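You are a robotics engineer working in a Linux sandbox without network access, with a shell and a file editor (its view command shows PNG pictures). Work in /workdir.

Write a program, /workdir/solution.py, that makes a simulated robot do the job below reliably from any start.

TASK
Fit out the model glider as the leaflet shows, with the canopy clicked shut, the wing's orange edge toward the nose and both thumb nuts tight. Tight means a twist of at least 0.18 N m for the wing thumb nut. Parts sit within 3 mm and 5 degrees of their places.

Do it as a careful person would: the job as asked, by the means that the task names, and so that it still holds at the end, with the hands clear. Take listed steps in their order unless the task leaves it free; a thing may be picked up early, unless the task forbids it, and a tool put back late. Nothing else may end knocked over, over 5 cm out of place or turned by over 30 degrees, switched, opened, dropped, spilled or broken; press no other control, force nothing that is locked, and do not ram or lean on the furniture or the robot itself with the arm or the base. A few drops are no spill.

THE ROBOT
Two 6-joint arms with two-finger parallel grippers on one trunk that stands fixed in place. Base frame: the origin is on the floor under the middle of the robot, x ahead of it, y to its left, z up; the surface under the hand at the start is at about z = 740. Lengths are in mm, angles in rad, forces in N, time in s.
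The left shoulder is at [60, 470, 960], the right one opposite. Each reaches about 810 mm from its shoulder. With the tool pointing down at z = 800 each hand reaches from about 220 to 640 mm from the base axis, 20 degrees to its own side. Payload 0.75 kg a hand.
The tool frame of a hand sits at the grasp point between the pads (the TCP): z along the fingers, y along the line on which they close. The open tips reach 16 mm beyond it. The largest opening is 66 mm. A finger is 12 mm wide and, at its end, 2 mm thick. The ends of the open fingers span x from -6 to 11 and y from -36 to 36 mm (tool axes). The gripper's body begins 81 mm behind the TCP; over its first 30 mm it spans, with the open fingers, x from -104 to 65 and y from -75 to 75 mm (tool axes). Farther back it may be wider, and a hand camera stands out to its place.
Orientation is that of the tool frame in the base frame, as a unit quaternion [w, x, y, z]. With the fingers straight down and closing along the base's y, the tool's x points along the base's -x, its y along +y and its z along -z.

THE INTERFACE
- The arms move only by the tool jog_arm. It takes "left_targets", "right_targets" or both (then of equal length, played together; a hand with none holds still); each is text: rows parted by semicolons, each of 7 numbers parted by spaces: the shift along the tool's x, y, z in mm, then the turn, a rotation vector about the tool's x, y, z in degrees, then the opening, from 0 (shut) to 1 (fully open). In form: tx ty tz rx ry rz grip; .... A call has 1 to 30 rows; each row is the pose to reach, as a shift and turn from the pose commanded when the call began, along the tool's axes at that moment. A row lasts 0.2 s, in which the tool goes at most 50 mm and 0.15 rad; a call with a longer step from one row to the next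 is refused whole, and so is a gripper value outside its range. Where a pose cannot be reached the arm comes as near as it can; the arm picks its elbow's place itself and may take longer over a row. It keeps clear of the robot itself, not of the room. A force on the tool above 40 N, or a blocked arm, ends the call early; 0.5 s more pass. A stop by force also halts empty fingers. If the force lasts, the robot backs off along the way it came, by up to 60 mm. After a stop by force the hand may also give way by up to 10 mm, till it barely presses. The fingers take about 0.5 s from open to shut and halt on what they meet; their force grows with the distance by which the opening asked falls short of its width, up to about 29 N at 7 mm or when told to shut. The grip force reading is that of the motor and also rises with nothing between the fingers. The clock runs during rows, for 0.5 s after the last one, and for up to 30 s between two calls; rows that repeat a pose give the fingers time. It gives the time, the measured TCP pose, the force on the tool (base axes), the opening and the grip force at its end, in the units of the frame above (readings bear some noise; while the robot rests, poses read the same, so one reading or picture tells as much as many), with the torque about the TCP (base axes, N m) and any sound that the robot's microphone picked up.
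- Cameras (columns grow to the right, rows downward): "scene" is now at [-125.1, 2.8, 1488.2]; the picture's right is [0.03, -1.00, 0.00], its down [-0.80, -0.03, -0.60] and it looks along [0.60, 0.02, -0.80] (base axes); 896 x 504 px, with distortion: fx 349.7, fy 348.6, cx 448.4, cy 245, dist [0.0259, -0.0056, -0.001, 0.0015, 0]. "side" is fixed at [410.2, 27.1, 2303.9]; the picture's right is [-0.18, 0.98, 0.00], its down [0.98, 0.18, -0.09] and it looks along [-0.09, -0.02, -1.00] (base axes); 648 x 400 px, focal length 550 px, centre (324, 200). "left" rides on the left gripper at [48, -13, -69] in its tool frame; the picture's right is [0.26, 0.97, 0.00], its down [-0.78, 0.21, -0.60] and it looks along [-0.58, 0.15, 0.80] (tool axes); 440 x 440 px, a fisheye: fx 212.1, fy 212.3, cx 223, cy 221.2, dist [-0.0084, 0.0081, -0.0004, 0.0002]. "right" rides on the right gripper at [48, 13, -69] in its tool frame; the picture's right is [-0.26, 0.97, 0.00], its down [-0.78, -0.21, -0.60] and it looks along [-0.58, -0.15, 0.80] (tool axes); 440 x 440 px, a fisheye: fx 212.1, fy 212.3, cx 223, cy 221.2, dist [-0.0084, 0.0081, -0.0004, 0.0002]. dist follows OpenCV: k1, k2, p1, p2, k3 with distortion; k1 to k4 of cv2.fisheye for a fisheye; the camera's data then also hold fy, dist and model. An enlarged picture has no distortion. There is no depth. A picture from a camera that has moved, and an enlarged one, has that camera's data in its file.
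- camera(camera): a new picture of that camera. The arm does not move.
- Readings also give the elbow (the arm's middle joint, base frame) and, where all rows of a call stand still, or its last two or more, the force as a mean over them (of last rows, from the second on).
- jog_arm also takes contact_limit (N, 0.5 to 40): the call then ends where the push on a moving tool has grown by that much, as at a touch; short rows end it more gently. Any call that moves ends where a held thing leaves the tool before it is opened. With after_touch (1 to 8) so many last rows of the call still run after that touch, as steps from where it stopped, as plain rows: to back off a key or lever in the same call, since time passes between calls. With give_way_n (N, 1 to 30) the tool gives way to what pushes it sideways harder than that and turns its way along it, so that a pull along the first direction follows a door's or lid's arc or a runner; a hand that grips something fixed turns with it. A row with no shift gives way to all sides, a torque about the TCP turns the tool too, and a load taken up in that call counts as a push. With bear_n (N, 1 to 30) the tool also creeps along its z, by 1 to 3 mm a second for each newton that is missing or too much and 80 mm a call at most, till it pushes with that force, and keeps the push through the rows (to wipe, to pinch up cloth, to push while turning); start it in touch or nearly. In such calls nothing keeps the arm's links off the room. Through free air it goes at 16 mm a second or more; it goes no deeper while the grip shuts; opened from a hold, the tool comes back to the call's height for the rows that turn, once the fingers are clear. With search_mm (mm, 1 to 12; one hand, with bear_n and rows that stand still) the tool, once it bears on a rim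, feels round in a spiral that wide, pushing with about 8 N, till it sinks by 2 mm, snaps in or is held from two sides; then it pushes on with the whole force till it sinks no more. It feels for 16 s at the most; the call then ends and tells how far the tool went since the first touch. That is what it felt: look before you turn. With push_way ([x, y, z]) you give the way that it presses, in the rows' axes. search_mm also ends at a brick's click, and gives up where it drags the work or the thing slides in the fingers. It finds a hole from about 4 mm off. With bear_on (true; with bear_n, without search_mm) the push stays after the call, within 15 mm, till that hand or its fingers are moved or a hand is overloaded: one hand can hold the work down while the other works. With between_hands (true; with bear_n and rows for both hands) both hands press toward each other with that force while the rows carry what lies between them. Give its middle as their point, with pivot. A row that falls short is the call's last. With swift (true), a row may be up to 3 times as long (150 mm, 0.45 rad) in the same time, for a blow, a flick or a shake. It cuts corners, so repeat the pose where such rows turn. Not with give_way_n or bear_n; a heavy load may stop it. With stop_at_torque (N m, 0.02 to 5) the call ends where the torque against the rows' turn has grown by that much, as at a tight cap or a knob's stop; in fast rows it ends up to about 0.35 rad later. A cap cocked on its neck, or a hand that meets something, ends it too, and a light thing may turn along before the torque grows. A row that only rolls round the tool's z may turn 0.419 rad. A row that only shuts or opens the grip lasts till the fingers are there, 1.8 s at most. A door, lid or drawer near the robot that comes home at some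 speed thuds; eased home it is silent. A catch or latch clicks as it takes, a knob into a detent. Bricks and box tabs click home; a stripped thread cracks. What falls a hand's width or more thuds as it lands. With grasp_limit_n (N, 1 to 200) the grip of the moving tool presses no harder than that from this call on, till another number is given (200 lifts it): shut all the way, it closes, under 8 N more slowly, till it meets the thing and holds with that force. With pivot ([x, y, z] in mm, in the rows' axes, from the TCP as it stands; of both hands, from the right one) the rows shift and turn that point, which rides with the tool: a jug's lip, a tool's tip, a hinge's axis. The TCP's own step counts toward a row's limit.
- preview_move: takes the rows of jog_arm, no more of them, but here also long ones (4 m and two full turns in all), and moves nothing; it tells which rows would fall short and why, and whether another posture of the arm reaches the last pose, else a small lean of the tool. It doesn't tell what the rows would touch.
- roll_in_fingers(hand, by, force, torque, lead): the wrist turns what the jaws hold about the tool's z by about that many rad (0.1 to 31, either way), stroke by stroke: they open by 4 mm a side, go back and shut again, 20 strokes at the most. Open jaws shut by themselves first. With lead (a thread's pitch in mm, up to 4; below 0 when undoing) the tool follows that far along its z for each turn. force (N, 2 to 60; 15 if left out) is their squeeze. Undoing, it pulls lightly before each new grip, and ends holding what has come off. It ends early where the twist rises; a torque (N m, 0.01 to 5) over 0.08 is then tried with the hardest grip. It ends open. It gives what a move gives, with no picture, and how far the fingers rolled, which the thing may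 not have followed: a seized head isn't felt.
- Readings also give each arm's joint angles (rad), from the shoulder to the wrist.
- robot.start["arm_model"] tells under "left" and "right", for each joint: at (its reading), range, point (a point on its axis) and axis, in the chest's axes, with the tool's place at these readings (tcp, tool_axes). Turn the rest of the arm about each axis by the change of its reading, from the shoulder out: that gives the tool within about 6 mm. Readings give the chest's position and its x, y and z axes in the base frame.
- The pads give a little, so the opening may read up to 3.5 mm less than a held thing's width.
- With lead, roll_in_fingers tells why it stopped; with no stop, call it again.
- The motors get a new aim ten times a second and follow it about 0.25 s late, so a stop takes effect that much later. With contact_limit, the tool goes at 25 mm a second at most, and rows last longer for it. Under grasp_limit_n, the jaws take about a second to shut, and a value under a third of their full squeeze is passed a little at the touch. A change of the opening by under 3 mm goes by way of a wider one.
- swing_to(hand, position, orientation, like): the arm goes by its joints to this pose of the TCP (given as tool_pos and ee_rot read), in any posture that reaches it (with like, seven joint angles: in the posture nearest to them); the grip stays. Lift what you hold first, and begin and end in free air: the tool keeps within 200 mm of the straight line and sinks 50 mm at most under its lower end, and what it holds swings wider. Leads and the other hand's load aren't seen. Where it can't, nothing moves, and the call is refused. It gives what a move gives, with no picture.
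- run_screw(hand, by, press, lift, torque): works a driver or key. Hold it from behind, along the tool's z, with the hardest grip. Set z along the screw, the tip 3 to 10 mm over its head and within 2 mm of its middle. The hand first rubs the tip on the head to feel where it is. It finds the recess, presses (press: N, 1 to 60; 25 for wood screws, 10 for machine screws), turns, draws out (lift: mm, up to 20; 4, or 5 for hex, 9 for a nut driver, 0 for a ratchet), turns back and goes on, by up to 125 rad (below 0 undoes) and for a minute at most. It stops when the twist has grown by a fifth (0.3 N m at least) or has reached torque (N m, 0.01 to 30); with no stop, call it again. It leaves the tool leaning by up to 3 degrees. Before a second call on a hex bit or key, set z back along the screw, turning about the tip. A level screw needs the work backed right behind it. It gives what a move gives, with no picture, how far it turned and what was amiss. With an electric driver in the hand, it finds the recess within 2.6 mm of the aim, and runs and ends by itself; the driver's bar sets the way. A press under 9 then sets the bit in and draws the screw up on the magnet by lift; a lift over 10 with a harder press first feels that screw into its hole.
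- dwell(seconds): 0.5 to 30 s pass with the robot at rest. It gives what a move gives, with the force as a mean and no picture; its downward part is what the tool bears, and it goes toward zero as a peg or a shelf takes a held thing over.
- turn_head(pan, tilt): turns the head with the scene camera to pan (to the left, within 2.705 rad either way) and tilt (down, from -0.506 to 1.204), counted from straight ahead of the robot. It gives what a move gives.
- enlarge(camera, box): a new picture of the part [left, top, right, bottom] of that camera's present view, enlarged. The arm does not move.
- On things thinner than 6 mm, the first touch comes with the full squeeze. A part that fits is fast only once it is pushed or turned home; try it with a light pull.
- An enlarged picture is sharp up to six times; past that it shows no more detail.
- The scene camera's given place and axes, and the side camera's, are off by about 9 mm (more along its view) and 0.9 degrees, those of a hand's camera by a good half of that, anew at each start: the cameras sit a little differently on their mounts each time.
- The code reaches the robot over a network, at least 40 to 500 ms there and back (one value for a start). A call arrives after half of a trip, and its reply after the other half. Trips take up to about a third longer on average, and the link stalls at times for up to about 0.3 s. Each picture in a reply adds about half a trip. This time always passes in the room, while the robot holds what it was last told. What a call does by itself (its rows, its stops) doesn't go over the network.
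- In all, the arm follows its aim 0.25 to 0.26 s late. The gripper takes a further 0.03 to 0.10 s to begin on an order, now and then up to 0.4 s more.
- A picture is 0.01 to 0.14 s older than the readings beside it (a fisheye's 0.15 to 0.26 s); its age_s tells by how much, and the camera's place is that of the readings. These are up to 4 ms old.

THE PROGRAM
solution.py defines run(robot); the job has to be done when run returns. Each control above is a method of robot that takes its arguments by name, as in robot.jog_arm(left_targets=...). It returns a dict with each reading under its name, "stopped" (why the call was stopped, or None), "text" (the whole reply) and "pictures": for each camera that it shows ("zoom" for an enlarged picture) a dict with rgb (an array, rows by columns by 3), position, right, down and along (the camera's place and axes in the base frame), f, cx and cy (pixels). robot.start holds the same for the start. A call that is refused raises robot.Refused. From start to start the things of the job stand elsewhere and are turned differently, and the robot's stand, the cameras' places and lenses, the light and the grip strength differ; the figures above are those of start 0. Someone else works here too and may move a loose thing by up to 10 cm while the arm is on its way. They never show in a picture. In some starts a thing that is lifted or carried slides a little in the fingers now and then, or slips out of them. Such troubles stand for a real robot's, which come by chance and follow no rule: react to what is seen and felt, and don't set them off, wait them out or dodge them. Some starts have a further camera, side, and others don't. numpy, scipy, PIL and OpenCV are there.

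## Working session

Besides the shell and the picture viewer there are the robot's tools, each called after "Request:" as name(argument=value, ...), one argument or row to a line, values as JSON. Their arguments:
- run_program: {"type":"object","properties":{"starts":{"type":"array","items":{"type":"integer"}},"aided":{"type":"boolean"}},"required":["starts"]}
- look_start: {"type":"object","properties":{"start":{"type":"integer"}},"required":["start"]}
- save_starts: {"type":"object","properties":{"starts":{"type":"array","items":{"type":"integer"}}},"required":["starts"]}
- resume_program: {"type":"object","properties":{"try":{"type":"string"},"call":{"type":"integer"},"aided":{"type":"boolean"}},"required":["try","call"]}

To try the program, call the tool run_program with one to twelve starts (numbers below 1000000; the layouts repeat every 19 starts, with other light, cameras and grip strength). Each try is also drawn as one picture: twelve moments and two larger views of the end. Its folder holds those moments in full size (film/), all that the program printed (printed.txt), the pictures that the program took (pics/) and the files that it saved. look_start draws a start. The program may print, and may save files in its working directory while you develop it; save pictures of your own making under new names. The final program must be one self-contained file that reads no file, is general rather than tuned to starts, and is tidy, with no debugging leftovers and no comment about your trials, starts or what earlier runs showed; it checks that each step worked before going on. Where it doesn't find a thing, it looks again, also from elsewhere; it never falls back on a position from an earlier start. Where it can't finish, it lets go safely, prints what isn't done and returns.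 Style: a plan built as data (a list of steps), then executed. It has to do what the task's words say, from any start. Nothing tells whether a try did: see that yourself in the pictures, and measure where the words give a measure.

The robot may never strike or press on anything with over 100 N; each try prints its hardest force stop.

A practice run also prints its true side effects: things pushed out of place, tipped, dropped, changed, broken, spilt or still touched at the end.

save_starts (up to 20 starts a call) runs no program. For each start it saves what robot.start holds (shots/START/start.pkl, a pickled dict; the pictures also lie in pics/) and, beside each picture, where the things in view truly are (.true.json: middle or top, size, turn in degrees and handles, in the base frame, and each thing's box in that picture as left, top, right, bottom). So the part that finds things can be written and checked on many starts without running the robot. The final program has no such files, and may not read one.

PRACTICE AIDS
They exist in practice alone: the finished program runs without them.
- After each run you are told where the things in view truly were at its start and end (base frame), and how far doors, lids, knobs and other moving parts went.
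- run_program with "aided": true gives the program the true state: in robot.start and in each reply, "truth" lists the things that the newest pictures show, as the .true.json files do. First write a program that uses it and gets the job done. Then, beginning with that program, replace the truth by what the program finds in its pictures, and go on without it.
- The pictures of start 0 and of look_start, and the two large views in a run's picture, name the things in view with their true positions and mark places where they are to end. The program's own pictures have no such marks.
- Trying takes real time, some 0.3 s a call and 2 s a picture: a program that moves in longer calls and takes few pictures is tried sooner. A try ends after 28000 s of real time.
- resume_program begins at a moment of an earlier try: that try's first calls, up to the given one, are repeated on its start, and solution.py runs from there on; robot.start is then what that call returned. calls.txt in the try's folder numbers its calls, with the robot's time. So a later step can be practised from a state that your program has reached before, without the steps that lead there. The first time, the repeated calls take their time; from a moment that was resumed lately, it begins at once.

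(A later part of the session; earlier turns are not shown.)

```bash
cd /workdir && cat src/h_routes.py src/i_finding.py
```

```text
# ---------------------------------------------------------------- choosing grasps and paths

PARK = np.array([0.0, -0.25, 1.85, 0.0, 1.5, 0.0])
HOVER = 40.0
ATTITUDES = np.array([turn(Z, yaw) @ turn(Y, np.pi + lean) for yaw in np.arange(0, 360, 15) * DEG for lean in np.arange(-45, 46, 7.5) * DEG])

SIGHT_LINE = np.linspace((22, 0, -62), (44, 0, -124), 6)

Route = namedtuple("Route", "cost hand grasp pick staging")


def strain(hand, poses):
    """What it costs to work at each hand pose; infinite where the hand can't get there from above."""
    joints = hand.calibration.joints(poses)
    room = np.minimum(joint_room(joints), joint_room(hand.calibration.joints(raised(poses, HOVER))) + 0.06)
    tilt = np.arccos(np.clip(-poses[:, 2, 2], -1, 1))
    camera_height = poses[:, 2, :3] @ unit(hand.calibration.mount[:3, 3])
    cost = ((tilt / (50 * DEG)) ** 2 + 1.5 * np.clip((1.1 - joints[:, 2]) / 0.6, 0, None) ** 2
            + np.clip(1 - room / 0.25, 0, None) ** 2 + 2 * np.clip(0.7 - camera_height, 0, None) + 8 * poses[:, 2, 1] ** 2)
    return np.where(room > 0.02, cost, np.inf)


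def working_cost(hand, poses, gaps, relief, lean=27 * DEG):
    """As strain, but also counting how near the hand comes to other things."""
    cost = np.full(len(poses), np.inf)
    open_ones = np.flatnonzero((poses[:, 2, 2] < -0.3) & (np.abs(poses[:, 2, 1]) < np.sin(lean)))
    cost[open_ones] = strain(hand, poses[open_ones])
    open_ones = np.flatnonzero(np.isfinite(cost))
    for batch in np.array_split(open_ones, len(open_ones) // 2000 + 1):
        room = relief.clearance(poses[batch], gaps)
        hidden = relief.above(poses[batch], SIGHT_LINE, 2) < 0
        cost[batch] += np.where(room > 0.5, np.clip(1 - room / 6, 0, None) + hidden, np.inf)
    return cost


def grasp_costs(hand, kind, poses, relief, spare, lean=27 * DEG):
    """Costs of holding a part at each pose, by grasp and symmetry, and the hand's poses for them."""
    hands = poses[:, None, None] @ (kind.symmetries @ np.array([g.hand for g in kind.grasps])[:, None])
    widths = np.array([g.width for g in kind.grasps])
    cost = np.zeros(hands.shape[:3])
    for width in np.unique(widths):
        some = hands[:, widths == width]
        gaps = width, min(width + spare, FULL_GAP)
        cost[:, widths == width] = working_cost(hand, some.reshape(-1, 4, 4), gaps, relief, lean).reshape(some.shape[:3])
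    return cost + np.array([g.cost for g in kind.grasps])[:, None] / 2, hands


def staging_poses(kind, relief):
    """Poses in which a part can be set down on free spots of the board, and the cost of each."""
    spots = np.mgrid[-110:111:20, -400:401:20].reshape(2, -1).T.astype(float)
    ring = lathe([(0, r) for r in np.linspace(0, kind.radius + 22, 6)], sides=24)
    spots = spots[relief.above(np.array([shift(x, y, 0) for x, y in spots]), ring, 1) > -0.5]
    spots = spots[(np.abs(spots) < BOARD_HALF - min(kind.radius, 20) - 5).all(1)]
    chosen = list(spots[np.argsort(np.linalg.norm(spots - (-110, 0), axis=1))[:1]])
    while 0 < len(chosen) < 12:
        apart = np.linalg.norm(spots[:, None] - chosen, axis=2).min(1)
        chosen.append(spots[(apart / (200 + np.linalg.norm(spots - (-110, 0), axis=1))).argmax()])
    options = [(kind.resting(up, yaw, x, y, 0.0), cost) for x, y in chosen for up, cost in kind.rests
               for yaw in ([0] if kind.round and abs(up[2]) == 1 else np.arange(0, 360, 22.5) * DEG)]
    return np.array([T for T, _ in options]).reshape(-1, 4, 4), np.array([cost for _, cost in options])


def plan_route(world, part, goals):
    """The first move of the cheapest way to one of the goals, setting the part down on the way if need be."""
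    relief, kind, hands = world.relief(part), part.kind, list(world.hands.values())
    picks, poses = zip(*(grasp_costs(hand, kind, part.T[None], relief, 10) for hand in hands))
    picks = np.array(picks)[:, 0]
    direct = np.array([grasp_costs(hand, kind, goals, relief, 6)[0].min((0, 2)) for hand in hands])
    onward, stages = direct, None
    if (picks.min(2) + direct).min() > 5:
        stages, extra = staging_poses(kind, relief)
        there = np.array([grasp_costs(hand, kind, stages, relief, 14, 5 * DEG)[0].min(2) for hand in hands])
        for _ in range(3):
            via = there + (3 + extra + (there + onward[:, None]).min((0, 2)))[:, None]
            onward = np.minimum(direct, via.min(1, initial=np.inf))
    total = picks + onward[..., None]
    h, g, s = np.unravel_index(total.argmin(), total.shape)
    if not np.isfinite(total[h, g, s]):
        return None
    staging = None if direct[h, g] <= onward[h, g] else stages[via[h, :, g].argmin()]
    return Route(total[h, g, s], hands[h], kind.grasps[g], poses[h][0, g, s], staging)


def plan_place(hand, goals, costs, relief):
    """Of the poses that look like one of the goals, the best for the part as it is held, or None."""
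    options = (goals[:, None] @ hand.holding.kind.symmetries).reshape(-1, 4, 4)
    cost = working_cost(hand, options @ inverse(hand.hold), (hand.gap, min(hand.gap + 5, FULL_GAP)), relief)
    cost += np.repeat(np.broadcast_to(costs, len(goals)), len(hand.holding.kind.symmetries))
    if not np.isfinite(cost).any():
        return None
    return options[(cost - 0.1 * np.einsum("nij,ij->n", options[:, :3, :3], hand.held_pose()[:3, :3])).argmin()]


def widest_opening(relief, T, width):
    """How far fingers at a pose may open round a thing without touching others."""
    openings = np.minimum(width + np.array([22, 16, 10]), FULL_GAP)
    return next((gap for gap in openings if relief.clearance(T[None], gap)[0] > 1), openings[-1])


def bulk(hand, poses):
    """For each pose, points on the outside of the hand and its forearm."""
    points = np.vstack([BODY_SKIN[::2], SHANK_SKIN[::4], SHANK_SKIN[::4] * (1, -1, 1)])
    elbows = apply(hand.calibration.base(), forward(hand.side, hand.calibration.joints(poses))[1])
    forearms = np.linspace(poses[:, :3, 3] - (WRIST_TO_TCP + TIP[2, 3]) * poses[:, :3, 2], elbows, 10, axis=1)
    return np.hstack([points @ np.swapaxes(poses[:, :3, :3], 1, 2) + poses[:, None, :3, 3]]
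                     + [forearms + 30 * side * axis for axis in (X, Y, Z) for side in (-1, 1)])


def crowding(hand, poses, other, others_poses):
    """What it costs a hand to be at each pose while the other one goes through its own poses."""
    apart = KDTree(bulk(other, others_poses).reshape(-1, 3)).query(bulk(hand, poses), distance_upper_bound=100)[0].min(1)
    return np.where(apart > 25, 3 * np.clip(1 - apart / 100, 0, None), np.inf)


def travel(world, hand, target, relief=None, **options):
    """Takes a hand up, across clear of everything, and down to the target."""
    relief, start, calibration = relief or world.relief(), hand.pose(), hand.calibration
    gaps = hand.gap, options.get("opening", hand.gap)
    for rise in range(0, 250, 20):
        height = max(start[2, 3], target[2, 3]) + rise
        ends = [raised(T, height - T[2, 3]) for T in (start, target)]
        first, last = (np.clip(calibration.joints(T), JOINT_LOW - 0.1, JOINT_HIGH + 0.05) for T in ends)
        across = np.linspace(first, last, 4 + int(np.abs(last - first).max() / 0.05))
        poses = calibration.hand(across)
        room = relief.clearance(poses, gaps).min()
        if hand.holding:
            room = min(room, relief.above(poses @ hand.hold, hand.holding.kind.skin, 2).min())
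        if room > 18:
            break
    legs = [hand.line(start, poses[0]), across, hand.line(poses[-1], target)]
    moving = [leg for leg, before in zip(legs, (hand.joints, first, last)) if np.abs(leg[-1] - before).max() > 0.004]
    if hand.follow(*(moving or legs[-1:]), step=32 if hand.holding else 45, **options):
        raise Trouble(f"the {hand.side} hand was stopped on its way")


def park(world, hand):
    if np.abs(hand.joints - PARK).max() > 0.15:
        travel(world, hand, hand.calibration.hand(PARK))


def make_way_for(world, hand):
    for other in world.hands.values():
        if other is not hand:
            park(world, other)
# ---------------------------------------------------------------- finding the parts

SPOTS = np.array([(x, y, 0.0) for x in (-80, 90) for y in (-410, -260, -90, 90, 260, 410)])
LEVEL = spread((5, 5, 0.4), (0.3, 0.3, 8))
LOOSE = spread(4, 10)
SURE = 0.4


def aim_camera(world, point, distance=160.0, hand=None, unlike=()):
    """Brings a hand's camera over a point, from elsewhere than the given places. Returns the hand."""
    poses = shift(point) @ ATTITUDES @ shift(-35, 0, -distance)
    relief, options = world.relief(), []
    for candidate in [hand] if hand else [h for h in world.hands.values() if not h.holding]:
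        eyes = (poses @ candidate.calibration.mount)[:, :3, 3]
        cost = working_cost(candidate, poses, FULL_GAP, relief) + 0.3 * np.abs(candidate.calibration.joints(poses) - candidate.joints).max(1)
        for place in unlike:
            cost += 3 * np.clip(1 - np.linalg.norm(eyes - place, axis=1) / (0.7 * distance + 40), 0, None)
        options.append((cost.min() + np.linalg.norm(point - apply(world.base, SHOULDER[candidate.side])) / 150, candidate, poses[cost.argmin()]))
    cost, hand, target = min(options, key=lambda o: o[0])
    if not np.isfinite(cost):
        raise Trouble("no hand can get a view of that place")
    make_way_for(world, hand)
    travel(world, hand, target, opening=FULL_GAP, rest=1)
    return hand


class Standouts:
    """A map of how a view differs from the level surfaces that should be in it."""
    CELL = 3.0

    def __init__(self, world, view):
        foot = view.at_height(view.centre, 0.0)[0] * 0.4 + view.T[:3, 3] * 0.6
        grid = np.mgrid[-330:331:self.CELL, -330:331:self.CELL].transpose(1, 2, 0) + foot[:2]
        points = np.c_[grid.reshape(-1, 2), np.full(grid.size // 2, 6.0)]
        self.eye, self.size = view.T[:3, 3], grid.shape[:2]
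        self.rays = unit(points - self.eye)
        signal = view.read(view.signal, view.project(points).reshape(grid.shape))
        hits = cast(self.eye, self.rays, world.scenery(view))
        self.points = self.eye + self.rays * hits.depth[:, None]
        level = (view.faces(points, 6) & (hits.normal[:, 2] > 0.5) & (apply(inverse(world.base), self.points)[:, 0] > 176)
                 & (np.abs(points[:, :2]) < BOARD_HALF + 200).all(1))
        self.bare, self.floor = np.zeros(self.size, np.float32), np.zeros_like(signal)
        for material, trust in (("table", 1), ("wood", 1), ("grey", 0.7), ("white", 0.5)):
            surface = cv2.erode(np.float32(level & (hits.colour == COLOURS[material]).all(1)).reshape(self.size), np.ones((3, 3)))
            weight = surface
            for _ in range(4):
                mean = cv2.GaussianBlur(signal * weight[..., None], (0, 0), 12) / (cv2.GaussianBlur(weight, (0, 0), 12)[..., None] + 1e-6)
                weight = surface / (1 + ((signal - mean) ** 2).sum(2) / 15 ** 2) ** 2
            self.bare += trust * surface
            self.floor += mean * surface[..., None]
        self.change = signal - self.floor

    def explain(self, part):
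        covered = cast(self.eye, self.rays, [part]).body.reshape(self.size) == 0
        self.bare *= 1 - cv2.dilate(np.float32(covered), np.ones((5, 5)))

    def places(self, kind, count):
        """The points of the surfaces that stand out most in the way that a kind of part would."""
        weights = np.array([0.5, 1, 1], np.float32)
        merit = np.linalg.norm(self.change * weights, axis=2)
        if kind.paint not in ("gold", "steel"):
            along = (self.change * weights * unit((CHANNELS @ COLOURS[kind.paint] - self.floor) * weights)).sum(2)
            merit = np.clip(3 * along - 2 * merit, 0, None)
        radius = min(np.ptp(kind.shape.corners, axis=0).mean() / 2, 25)
        merit = cv2.GaussianBlur(np.float32(np.minimum(merit, 70) * self.bare), (0, 0), 0.6 * radius / self.CELL).ravel()
        places = []
        while len(places) < count and merit.max() > 7:
            places.append(self.points[merit.argmax()])
            merit[np.linalg.norm(self.points - places[-1], axis=1) < 1.5 * radius + 8] = 0
        return places


def has_paint(world, part, view):
    """Whether the picture has the part's colour where the part is believed to be."""
    eye, bodies = view.T[:3, 3], world.scenery(view, part)
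    points = apply(part.T, part.kind.centre + np.concatenate([s * (part.kind.skin - part.kind.centre) for s in (0.3, 0.55, 0.8)]))
    points = points[view.faces(points)]
    hits = cast(eye, unit(points - eye), bodies)
    materials = np.array([solid.material for solid in part.shape.solids])
    own = (hits.body == len(bodies) - 1) & (materials[hits.solid % len(materials)] == part.kind.paint)
    if own.sum() < 3:
        return False
    light, *tint = view.read(view.signal, view.project(points[own])).mean(0)
    if part.kind.paint in ("black", "white", "steel"):
        return np.hypot(*tint) < 0.3 * light + 18 and dict(black=light < 130, white=light > 110, steel=light > 35)[part.kind.paint]
    return np.hypot(*tint) > 14 and angle_between(np.array(tint), (CHANNELS @ COLOURS[part.kind.paint])[1:]) < 40 * DEG


def floors(world, points, below, *but):
    """The height of whatever lies under each point and is lower than a limit."""
    tops = np.array([solid.top(body.T, *points.T[:2]) for body in world.standing(*but) for solid in body.shape.solids])
    return np.where(tops < below, tops, -1e3).max(0, initial=-BOARD_THICKNESS)


def hovering(world, part):
    """How far the part is believed to be above what it should rest on."""
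    points, middle = apply(part.T, part.shape.corners), part.middle()
    return (points[:, 2] - floors(world, 0.8 * points + 0.2 * middle, middle[2] + 6, part)).min()


def refine(world, part, view, reach):
    """Fits a loose part to a picture, lying flat if that does about as well as leaning. Returns how likely the fit is."""
    def likelihood(information, reaches):
        return world.fit_part(part, view, information, reaches) - 0.03 * np.clip(abs(hovering(world, part)) - 1.5, 0, 6)

    scale = view.scale(part.middle())[0]
    results = [(likelihood(LOOSE, (max(reach * scale, 12), max(1.2 * scale, 6), 3)) - 0.08, part.T)]
    middle = part.middle()
    ups = np.array([S[:3, :3] @ up for S in part.kind.symmetries for up, _ in part.kind.rests]) @ part.T[:3, :3].T
    if ups[:, 2].max() > np.cos(20 * DEG):
        part.T = shift(middle) @ pose(swing_onto(ups[ups[:, 2].argmax()], Z)) @ shift(-middle) @ part.T
        sight = middle - view.T[:3, 3]
        part.T = shift(-hovering(world, part) * sight / min(sight[2], -30)) @ part.T
        results.append((likelihood(LEVEL, (max(2 * scale, 10), 6, 3)), part.T))
    likely, part.T = max(results, key=lambda r: r[0])
    return likely * has_paint(world, part, view)


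def sort_out(world, part, view):
    """Refines a part's pose, also trying the turns that are easily mixed up. Returns how likely the best is."""
    believed, results = part.T, []
    for number, mix_up in enumerate([np.eye(4)] + part.kind.mix_ups):
        part.T = believed @ mix_up
        likely = refine(world, part, view, 5)
        results.append((likely - 0.02 * bool(number) - part.kind.oddness(part.T), likely, part.T))
    _, likely, part.T = max(results, key=lambda r: r[0])
    return likely


def recognise(world, part, view, place):
    """Tries a part in all the ways it can lie at a place in a view. Returns how likely the best is."""
    kind, pixel, guesses = part.kind, view.project(place), []
    cell = min(kind.radius, 45) / 14
    gradients = Gradients(view, cell * view.scale(place)[0])
    around = floors(world, lathe([(0, 1), (0, 14)], place, sides=6), place[2] + 15, part)
    for floor in np.unique(around.round())[-2:]:
        for up in kind.stances:
            for yaw in kind.yaws(up, (15 if kind.radius < 40 else 7.5) * DEG):
                height = apply(kind.resting(up, yaw, 0, 0, floor), kind.centre)[2]
                part.T = kind.resting(up, yaw, *view.at_height(pixel, height)[0, :2], floor)
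                score, offset = gradients.slide(Edges(view, part, [world.table, world.board, *view.masks, part], 60))
                guesses.append((score, kind.resting(up, yaw, *view.at_height(pixel + offset, height)[0, :2], floor)))
    results = []
    for _, guess in sorted(guesses, key=lambda g: -g[0]):
        if len(results) < 5 and all(kind.differ(guess, T) for _, T, _ in results):
            part.T = guess
            results.append((refine(world, part, view, 3 * cell), guess, part.T))
    likely, _, part.T = max(results, key=lambda r: r[0])
    return sort_out(world, part, view) if likely > SURE - 0.15 else likely


def check_holders(world, view):
    """Looks for parts in those of the kit's holders that a view shows."""
    for part in world.parts:
        if part.holder is not None and view.faces(apply(part.holder, part.kind.centre), 30)[0]:
            part.T, part.holder = part.holder, None
            if world.fit_part(part, view, LEVEL, (10, 5, 3)) * has_paint(world, part, view) < SURE:
                part.lose(part.middle())


def search_view(world, hand, view, wanted):
    """Looks for lost parts in the hand's present view."""
    check_holders(world, view)
    wanted = [part for part in wanted if part.T is None and part.holder is None]
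    standouts, closeups, tried = Standouts(world, view) if wanted else None, [], set()

    def closeup(place, kind):
        for close in closeups:
            if close.faces(lathe([(10, kind.radius + 8)], place, sides=8)).all():
                return close
        closeups.append(world.zoom(hand, view, place, kind.radius + 30))
        return closeups[-1]

    for part in sorted(wanted, key=lambda p: (p.kind.paint in ("gold", "steel"), -p.kind.radius)):
        for place in standouts.places(part.kind, 3):
            if (part.name, *place) not in tried:
                tried.add((part.name, *place))
                if recognise(world, part, view if part.name == "wing" else closeup(place, part.kind), place) > SURE:
                    standouts.explain(part)
                    break
                part.T = None


def find_kit(world):
    """Finds the board, then each camera's place on its hand and each hand's place over the board."""
    robot = world.robot
    picture = robot.start["pictures"]["scene"]
    glances = [(0, 0.95), (0.25, 1.1), (-0.25, 0.8), (0, 1.2)]
    while not world.find_board(picture):
        if not glances:
            raise Trouble("the kit's board isn't in sight")
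        pan, tilt = glances.pop(0)
        robot.turn_head(pan=pan, tilt=tilt)
        picture = robot.camera(camera="scene")["pictures"]["scene"]
    for hand, side in zip(world.hands.values(), (1, -1)):
        shots = []
        for spot in ((0, side * 130, 0), (-40, side * 330, 0)):
            aim_camera(world, np.array(spot, float), 190, hand)
            shots.append((world.snap(hand), hand.joints))
        if not world.find_fingers(hand, [view for view, _ in shots]):
            raise Trouble(f"the {hand.side} hand's camera doesn't show its fingers")
        for view, joints in shots:
            hand.calibration.moved(np.abs(joints - hand.joints))
            hand.joints = joints
            check_holders(world, world.look(hand, view))


def find_glider(world):
    """Looks at the glider from above, and searches its surroundings if it has been moved."""
    view = world.look(aim_camera(world, apply(world.fuselage.T, (0, 0, 50))))
    if world.seen is not None and world.seen > 0.38:
        return
    glider, results = world.glider(), []
    before = [body.T for body in glider]
    for x, y in itertools.product(range(-105, 106, 35), repeat=2):
        for body, T in zip(glider, before):
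            body.T = shift(x, y, 0) @ T
        fit([(view, glider[:1], world.scenery(view))], [unknown(glider, spread((20, 20, 0.03), (0.03, 0.03, 10)))], (35, 15, 6, 3), 6)
        results.append((world.glider_support(view) or 0, [body.T for body in glider]))
    support, poses = max(results, key=lambda r: r[0])
    for body, T in zip(glider, poses if support > 0.35 else before):
        body.T = T
    world.disturb(3, 2)
    if support <= 0.35:
        raise Trouble("can't find the glider")


def find_parts(world, wanted=None):
    """Looks over the table till the wanted parts are found, going round a second time from elsewhere."""
    wanted = wanted or world.parts
    unvisited, eyes, here = [(0, spot) for spot in SPOTS] + [(1, spot) for spot in SPOTS], {}, None
    while unvisited:
        lost = [part for part in wanted if part.T is None]
        if not lost:
            return
        here = lost[0].last_seen if here is None else here
        unvisited.sort(key=lambda u: 1000 * u[0] + min(np.linalg.norm(u[1] - p.last_seen) for p in lost) + 0.5 * np.linalg.norm(u[1] - here))
        here = unvisited.pop(0)[1]
        hand = aim_camera(world, here, unlike=eyes.get(tuple(here), ()))
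        view = world.look(hand)
        eyes[tuple(here)] = [view.T[:3, 3]]
        search_view(world, hand, view, [part for part in world.parts if part.T is None])
    if any(part.T is None for part in wanted):
        raise Trouble("can't find the " + ", ".join(part.name for part in wanted if part.T is None))


def confirm(world, hand, part):
    """Measures a loose part from close by, and looks around for it if it isn't there any more."""
    view, middle = world.look(hand), part.middle()
    close = view if part.name == "wing" else world.zoom(hand, view, middle, part.kind.radius + 18)
    likely = world.fit_part(part, close, LEVEL, (20, 8, 3)) if part.in_holder() else sort_out(world, part, close)
    if likely < SURE + 0.1:
        likely, part.T = max((likely, part.T), (recognise(world, part, close, middle), part.T), key=lambda r: r[0])
    if likely < SURE:
        part.lose(middle)
        search_view(world, hand, view, [part])
    return likely >= SURE
```

```bash
cd /workdir && cat src/j_skills.py src/k_nuts.py src/l_plan.py
```

```text
# ---------------------------------------------------------------- picking up and setting down

def check_hold(hand):
    """Notes it if the part has left the fingers."""
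    if hand.holding and hand.gap < max(2.0, 0.5 * hand.held_gap):
        part, hand.holding = hand.holding, None
        part.lose(hand.pose()[:3, 3])
        raise Trouble(f"the {part.name} slipped out of the fingers")


def way_up(T):
    """The steepest direction in which fingers at a pose can leave a thing without brushing it."""
    return unit(Z - T[2, 1] * T[:3, 1])


def pick_up(world, part, route):
    """Takes a part into the hand. Tells whether it did; if not, the part is to be planned for anew."""
    hand, planned, width = route.hand, part.T, route.grasp.width
    make_way_for(world, hand)
    travel(world, hand, shift(HOVER * way_up(route.pick)) @ route.pick, opening=FULL_GAP, rest=1)
    if not confirm(world, hand, part) or part.kind.differ(part.T, planned, 12, 7):
        return False
    part.T = part.kind.nearest(part.T, planned)
    target = part.T @ inverse(planned) @ route.pick
    opening, up = widest_opening(world.relief(part), target, width), way_up(target)
    above = min(np.ptp(apply(part.T, part.shape.corners)[:, 2]) + 4, 28)
    if hand.go(shift(above * up) @ target, step=12, opening=opening, rest=1):
        raise Trouble(f"something is in the way above the {part.name}")
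    hand.settle(shift(above * up) @ target, up, 1.8, 2)
    if hand.go(shift(1.5 * up) @ target, step=7, rest=1):
        raise Trouble(f"something is in the way beside the {part.name}")
    world.look(hand)
    hand.settle(target, unit(target[:3, 1]), 1.0, 3)
    hand.grip(0)
    if not width - 5 < hand.gap < width + 3:
        hand.grip(opening)
        hand.go(shift(HOVER * up) @ hand.pose(), step=12)
        return False
    T, on_peg = hand.pose(), part.name == "nose" and apply(part.T, part.shape.corners)[:, 2].min() > 12
    hand.holding, hand.held_gap, part.seat = part, hand.gap, None
    # The fingers push the part to the middle between them.
    hand.hold = inverse(T) @ part.T
    hand.hold[1, 3] -= (inverse(T) @ target)[1, 3]
    if on_peg:
        hand.go(shift(30 * part.T[:3, 2]) @ T, step=5, free=False)
    hand.go(raised(hand.pose(), 30), step=10)
    check_hold(hand)
    return True


def let_go(world, hand):
    """Opens the fingers and draws them away."""
    opening = widest_opening(world.relief(), hand.pose(), hand.gap + 2)
    part, hand.holding = hand.holding, None
    part.T = hand.pose() @ hand.hold
    hand.grip(opening)
    hand.go(shift(45 * way_up(hand.pose())) @ hand.pose(), step=10)
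    hand.grip(FULL_GAP)


def set_down(world, hand, wish=None):
    """Puts the held part down on the board, as wished if that can be done."""
    part, relief = hand.holding, world.relief()
    world.look(hand)
    goal = None if wish is None else plan_place(hand, wish[None], 0, relief)
    if goal is None:
        goal = plan_place(hand, *staging_poses(part.kind, relief), relief)
    if goal is None:
        raise Trouble(f"there is no way to put the {part.name} down")
    travel(world, hand, raised(goal, 25) @ inverse(hand.hold), rest=1)
    check_hold(hand)
    world.look(hand)
    hand.go(raised(goal, 4) @ inverse(hand.hold), step=7, rest=1)
    hand.settle(raised(goal, 2) @ inverse(hand.hold), X, 1.2, 2)
    hand.creep(raised(goal, -1) @ inverse(hand.hold), X, free=False)
    hand.relax()
    let_go(world, hand)
    part.T = goal


def fetch(world, seat):
    """Gets a part into a hand in such a way that it can go to its seat. Returns the hand."""
    for _ in range(12):
        goals = world.seat_pose(seat, seat.rest)[None]
        hand, staging = next((h for h in world.hands.values() if h.holding), None), None
        if not hand:
            loose = [part for part in world.parts if part.name == seat.name and not part.seat]
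            find_parts(world, loose)
            routes = [(route, part) for part in loose for route in [plan_route(world, part, goals)] if route]
            if not routes:
                raise Trouble(f"no hand can bring the {seat.name} to its place")
            route, part = min(routes, key=lambda r: r[0].cost)
            if not pick_up(world, part, route):
                continue
            hand, staging = route.hand, route.staging
        if staging is None and hand.holding.name == seat.name and plan_place(hand, goals, 0, world.relief()) is not None:
            return hand
        set_down(world, hand, staging)
    raise Trouble(f"can't get hold of the {seat.name}")


# ---------------------------------------------------------------- pressing with the fingertips

def press_on(world, points, hands, force, busy=None):
    """Presses shut fingertips on the best of some points of the glider. Returns the hand.

    Busy is the other hand with the poses that it needs.
    """
    relief, poses = world.relief(), np.vstack([shift(point) @ ATTITUDES for point in points])
    costs = np.array([working_cost(hand, raised(poses, 9), 0, relief) + 0.1 * np.abs(hand.calibration.joints(poses) - hand.joints).max(1)
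                      for hand in hands])
    if busy:
        some = np.isfinite(costs[0])
        costs[0, some] += np.maximum(*[crowding(hands[0], raised(poses[some], height), *busy) for height in (0, 45)]) if some.any() else 0
    if not np.isfinite(costs.min()):
        raise Trouble("no hand can reach the place to press on")
    number, attitude = np.unravel_index(costs.argmin(), costs.shape)
    hand, target = hands[number], inverse(world.fuselage.T) @ poses[attitude]
    if not busy:
        make_way_for(world, hand)
    travel(world, hand, raised(world.fuselage.T @ target, 25), relief, opening=0, rest=1)
    world.look(hand)
    hand.go(raised(world.fuselage.T @ target, 4), step=7, rest=1)
    hand.settle(raised(world.fuselage.T @ target, 3), within=2.0, tries=2)
    hand.creep(raised(world.fuselage.T @ target, -3), free=False)
    for _ in range(7):
        if hand.resistance(-Z) > force or hand.push(-Z, 4):
            break
    world.disturb()
    return hand


def lift_off(hand):
    hand.relax()
    hand.go(raised(hand.pose(), 40), step=10)
    hand.grip(FULL_GAP)


# ---------------------------------------------------------------- fitting

class Mating:
    """A held part on its way into a seat. Its progress is told by how far out of the seat it is."""

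    def __init__(self, world, hand, seat):
        self.world, self.hand, self.seat, self.part = world, hand, seat, hand.holding
        goal = world.seat_pose(seat, seat.rest)
        self.alike = inverse(goal) @ plan_place(hand, goal[None], 0, world.relief())

    def way(self):
        return self.world.seat_pose(self.seat)[:3, 2]

    def target(self, out):
        return self.world.seat_pose(self.seat, out) @ self.alike @ inverse(self.hand.hold)

    def offset(self):
        """Where the part is, in the axes of its seat."""
        return (inverse(self.world.seat_pose(self.seat)) @ self.hand.held_pose() @ inverse(self.alike))[:3, 3]

    def out(self):
        return self.offset()[2]

    def inside(self):
        return self.out() < self.seat.depth - 2.5 and np.linalg.norm(self.offset()[:2]) < 2.5

    def look(self):
        check_hold(self.hand)
        self.world.look(self.hand)

    def check_prospects(self):
        """Makes sure that the glider is in sight and that the part, as it is held now, can go in."""
        if self.world.seen is not None and self.world.seen < 0.22:
            raise Trouble("the glider isn't where it was")
        target = self.target(max(self.seat.rest, self.seat.depth - 5))
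        if (joint_room(self.hand.calibration.joints(target)) < -0.06 or self.hand.hold_support < 0.25
                or self.world.relief().clearance(target[None], self.hand.gap)[0] < -1.5):
            raise Trouble(f"the {self.part.name} has slid in the fingers")

    def approach(self):
        travel(self.world, self.hand, raised(self.target(self.seat.depth + 9), 12), rest=1)
        self.look()
        self.check_prospects()

    def line_up(self):
        """Brings the part up to the mouth of its seat, by sight."""
        hand = self.hand
        for _ in range(4):
            hand.go(self.target(self.seat.depth + 6), step=7, rest=1)
            hand.settle(self.target(self.seat.depth + 4), self.way(), 1.5, 1)
            self.look()
            self.check_prospects()
            if np.linalg.norm(hand.miss(self.target(self.seat.depth + 4), self.way())[0]) < 4.5:
                break
        hand.settle(self.target(self.seat.depth + 2), self.way(), 0.9, 4)

    def feel_for_mouth(self):
        way = self.hand.pose()[:3, :3].T @ -self.way()
        self.hand.command([self.hand.aim], rest=2, bear_n=5, search_mm=4, push_way=way.round(4).tolist())
        self.world.disturb()

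    def back_off(self):
        self.hand.go(shift(max(self.seat.depth + 8 - self.out(), 2) * self.way()) @ self.hand.pose(), step=5, rest=1)

    def enter(self):
        """Brings the part through the mouth of its seat: by sight, and by feel if that fails."""
        for _ in range(5):
            self.line_up()
            self.hand.creep(self.target(self.seat.depth - 5), self.way(), free=False)
            self.world.disturb(0.7, 0.4)
            self.look()
            if not self.inside():
                self.feel_for_mouth()
                self.look()
            if self.inside():
                return
            self.back_off()
        raise Trouble(f"the {self.part.name} won't go into its place")

    def push_home(self):
        """Pushes the part on till it is seen to be home, or till it goes no further."""
        hand, seat, way = self.hand, self.seat, self.way()
        for _ in range(3):
            start = self.out()
            for _ in range(4):
                if self.out() < seat.rest + 1 or hand.resistance(-way) > 18:
                    break
                hand.push(-way, min(self.out() - seat.rest, 10))
            if seat.overrun:
                hand.push(-way, seat.overrun)
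            self.world.disturb()
            self.look()
            if self.out() < seat.rest + 1.3 or self.out() > start - 0.7:
                break
        hand.relax()

    def release(self):
        let_go(self.world, self.hand)
        self.part.T, self.part.seat = self.world.seat_pose(self.seat) @ self.alike, self.seat
        self.world.disturb()


def insert(world, hand, seat):
    """Puts the held part into its seat, with the other hand holding the glider down if the seat asks for that."""
    mating, helper = Mating(world, hand, seat), None
    mating.approach()
    try:
        if seat.props:
            needed = np.array([mating.target(0), hand.pose(), raised(mating.target(0), 50)])
            helper = press_on(world, apply(world.fuselage.T, seat.props), [world.other(hand)], 17, (hand, needed))
        mating.enter()
        mating.push_home()
        mating.release()
    except Trouble:
        if hand.holding:
            mating.back_off()
        raise
    finally:
        if helper:
            lift_off(helper)


def measure_seating(world, hand, part):
    """Looks at a fitted part. Returns how well it is seen, and how far it is out of its seat, beside it and turned."""
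    view = world.look(hand)
    home, seat = part.T, part.seat
    close = world.zoom(hand, view, part.middle(), min(part.kind.radius + 18, 90))
    axes, results = world.seat_pose(seat), []
    for out in np.linspace(0, seat.depth, 4):
        part.T = shift(out * axes[:3, 2]) @ home
        support = world.fit_part(part, close, spread((0.5, 0.5, 3), (1.5, 1.5, 1), axes), (16, 6, 3))
        results.append((support, part.T))
    support, measured = max(results, key=lambda r: r[0])
    off, turned = twist_between(home @ shift(part.kind.centre), measured @ shift(part.kind.centre)).reshape(2, 3) @ axes[:3, :3]
    part.T = home
    return Seating(support, off[2], np.linalg.norm(off[:2]), np.linalg.norm(turned[:2] if part.kind.round else turned) / DEG, measured)


Seating = namedtuple("Seating", "support out beside turned T")


def canopy_is_shut(world):
    return [sound for sound in world.sounds if sound in ("snap", "pop")][-1:] == ["snap"]


def secure(world, hand, part):
    """Checks that a fitted part is home, and presses it home if it isn't."""
    seat = part.seat
    for presses_left in (2, 1, 0):
        seen = measure_seating(world, hand, part)
        in_line = seen.support > 0.3 and seen.beside < 2.5 and seen.turned < 8
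        home = seen.out < seat.rest + 1.5 if part.name == "nut" else seen.out < 1.5 and seen.turned < 4
        if in_line and home and (part.name != "canopy" or canopy_is_shut(world)):
            return
        if not in_line or not seat.spot or not presses_left:
            break
        hand = press_on(world, [apply(world.seat_pose(seat, max(seen.out, 0)), seat.spot)], list(world.hands.values()), 20 if part.name == "canopy" else 8)
        lift_off(hand)
    part.T, part.seat = seen.T, None
    if seen.support <= 0.3:
        part.lose(part.middle())
    raise Trouble(f"the {part.name} isn't in its place")


def occupant(world, seat):
    """The part in a seat, if there is one. A part that was lost close by may have dropped into it."""
    for part in world.parts:
        if part.seat is seat:
            return part
    home = world.seat_pose(seat)
    for part in world.parts:
        if part.name == seat.name and part.T is None and np.linalg.norm(part.last_seen[:2] - home[:2, 3]) < 60:
            hand = aim_camera(world, apply(home, part.kind.centre), 70)
            part.T, part.seat = world.seat_pose(seat), seat
            if measure_seating(world, hand, part).support > SURE:
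                return part
            part.lose(part.last_seen)
    return None


def fit_to_seat(world, seat):
    part = occupant(world, seat)
    if part:
        hand = aim_camera(world, part.middle(), 70)
    else:
        hand = fetch(world, seat)
        part = hand.holding
        insert(world, hand, seat)
    secure(world, hand, part)
# ---------------------------------------------------------------- tightening the nuts

STROKE_ANGLES = np.arange(0, 720, 7.5) * DEG
LONGEST_STROKE = 270 * DEG
NUT_WIDTH = 25.5
NUT_OPENING = 44.0


def plan_strokes(world, nut):
    """The hand, and its poses in the seat's frame, for the longest stroke that turns a nut clockwise."""
    relief, axes, options = world.relief(nut), world.seat_pose(nut.seat), []
    for hand, lean in itertools.product(world.hands.values(), np.arange(-42, 43, 6) * DEG):
        # The nut lies on the wrist's roll axis, which runs beside the middle of the fingertips.
        grips = np.array([shift(0, 0, 10) @ turn(Z, -a) @ turn(Y, np.pi + lean) @ shift(TIP[0, 3], 0, 0) for a in STROKE_ANGLES])
        good = np.isfinite(working_cost(hand, axes @ grips, (NUT_WIDTH, NUT_OPENING), relief))
        good[1:] &= np.abs(np.diff(hand.calibration.joints(axes @ grips), axis=0)).max(1) < 0.5
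        for run in np.split(np.arange(len(good)), np.flatnonzero(~good)):
            run = run[good[run]]
            spare = max(len(run) - 1 - round(LONGEST_STROKE / STROKE_ANGLES[1]), 0)
            run = run[spare // 2:len(run) - (spare + 1) // 2]
            if len(run) > 4:
                options.append((np.log(len(run)) - 2.5 * abs(lean) - 0.02 * strain(hand, axes @ grips[run]).mean(), hand, grips[run]))
    if not options:
        raise Trouble("no hand can turn the nut")
    return max(options, key=lambda o: o[0])[1:]


def turn_nut(world, hand, nut, grips, out):
    """One stroke: grips the nut, turns it till it resists or the stroke ends, and opens. Tells whether it resisted."""
    start = world.seat_pose(nut.seat, out) @ grips[0]
    hand.settle(start, unit(start[:3, 1]), 0.9, 4)
    hand.grip(0)
    if not NUT_WIDTH - 5 < hand.gap < NUT_WIDTH + 3:
        hand.grip(NUT_OPENING)
        raise Trouble("the fingers missed the nut")
    path = hand.calibration.joints(world.seat_pose(nut.seat, out) @ grips)
    stopped = hand.follow(path[1:] + hand.joints - path[0], step=7, free=False, stop_at_torque=0.1)
    hand.grip(NUT_OPENING)
    world.disturb()
    return stopped
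# ---------------------------------------------------------------- the plan

SADDLE = ((0, -5, DECK),)
CANOPY_TOP = ((0, 65, DECK + 32), (0, 95, DECK + 32))
WING_MIDDLE = ((0, -5, DECK + 9),)

BLOCK_SEATS = [Seat(name, shift(0, y, DECK), 8, spot=(0, 0, 24)) for name, y in (("ballast", 132.5), ("battery", 96.5), ("logger", 58.5))]
CANOPY_SEAT = Seat("canopy", shift(0, 94.5, DECK), 8, overrun=9, spot=(0, 0, 32))
NOSE_SEAT = Seat("nose", shift(0, 172, AXIS) @ turn(X, -90 * DEG), 24, overrun=7, props=SADDLE)
TAILPLANE_SEAT = Seat("tailplane", shift(0, -153, DECK), 20, rest=3, overrun=0, spot=(0, 0, 8), props=CANOPY_TOP)
FIN_SEAT = Seat("fin", shift(0, -153, DECK + 8), 12, overrun=3, props=CANOPY_TOP)
WING_SEAT = Seat("wing", shift(0, -5, DECK), 24, rest=10, overrun=0, spot=(0, 0, 9))
NUT_SEATS = [Seat("nut", shift(x, -5, DECK + 9), 15, rest=5, overrun=1) for x in (30, -30)]
SENSOR_SEATS = [Seat("sensor", shift(x, 3, DECK + 1), 8, props=CANOPY_TOP + WING_MIDDLE) for x in (152, -152)]


def recover(world):
    """Frees the hands after a step went wrong and makes sure of the glider's place."""
    for hand in world.hands.values():
        hand.relax()
        if hand.holding and hand.gap < max(2.0, 0.5 * hand.held_gap):
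            hand.holding.lose(hand.pose()[:3, 3])
            hand.holding = None
        if not hand.holding:
            hand.grip(max(hand.opening, min(hand.gap + 12, FULL_GAP)))
        if hand.pose()[2, 3] < 130:
            hand.go(raised(hand.pose(), 35), step=10)
    for hand in world.hands.values():
        if hand.holding:
            make_way_for(world, hand)
            set_down(world, hand)
    world.disturb(5, 3)
    find_glider(world)


def clear_the_way(world, seats):
    """Moves the loose parts that would be hard to get at once some seats are filled."""
    def pick_cost(part, relief):
        return min(grasp_costs(hand, part.kind, part.T[None], relief, 10)[0].min() for hand in world.hands.values())

    to_come = [Body(KINDS[seat.name].shape, world.seat_pose(seat)) for seat in seats]
    for part in [p for p in world.parts if p.name in ("nut", "sensor")]:
        for _ in range(4):
            find_parts(world, [part])
            later = Relief(world.standing(part) + to_come, world.base)
            if pick_cost(part, later) <= pick_cost(part, world.relief(part)) + 1.5:
                break
            spots, costs = staging_poses(part.kind, later)
            route = plan_route(world, part, spots)
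            if route and pick_up(world, part, route):
                set_down(world, route.hand, plan_place(route.hand, spots, costs, later))


Step = namedtuple("Step", "title skill arguments", defaults=((),))

PLAN = [
    Step("find the kit", find_kit),
    Step("find the parts", find_parts),
    *[Step(f"put the {seat.name} in its pocket", fit_to_seat, (seat,)) for seat in BLOCK_SEATS],
    Step("click the canopy shut", fit_to_seat, (CANOPY_SEAT,)),
    Step("push the nose onto its peg", fit_to_seat, (NOSE_SEAT,)),
    Step("clear the way for tail and wing", clear_the_way, ([TAILPLANE_SEAT, FIN_SEAT, WING_SEAT],)),
    Step("put the tailplane on its pins", fit_to_seat, (TAILPLANE_SEAT,)),
    Step("push the fin on", fit_to_seat, (FIN_SEAT,)),
    Step("put the wing on its studs", fit_to_seat, (WING_SEAT,)),
    *[Step(f"start the {which} thumb nut", fit_to_seat, (seat,)) for which, seat in zip(("far", "near"), NUT_SEATS)],
    *[Step(f"put the {which} wingtip sensor in", fit_to_seat, (seat,)) for which, seat in zip(("far", "near"), SENSOR_SEATS)],
]
```

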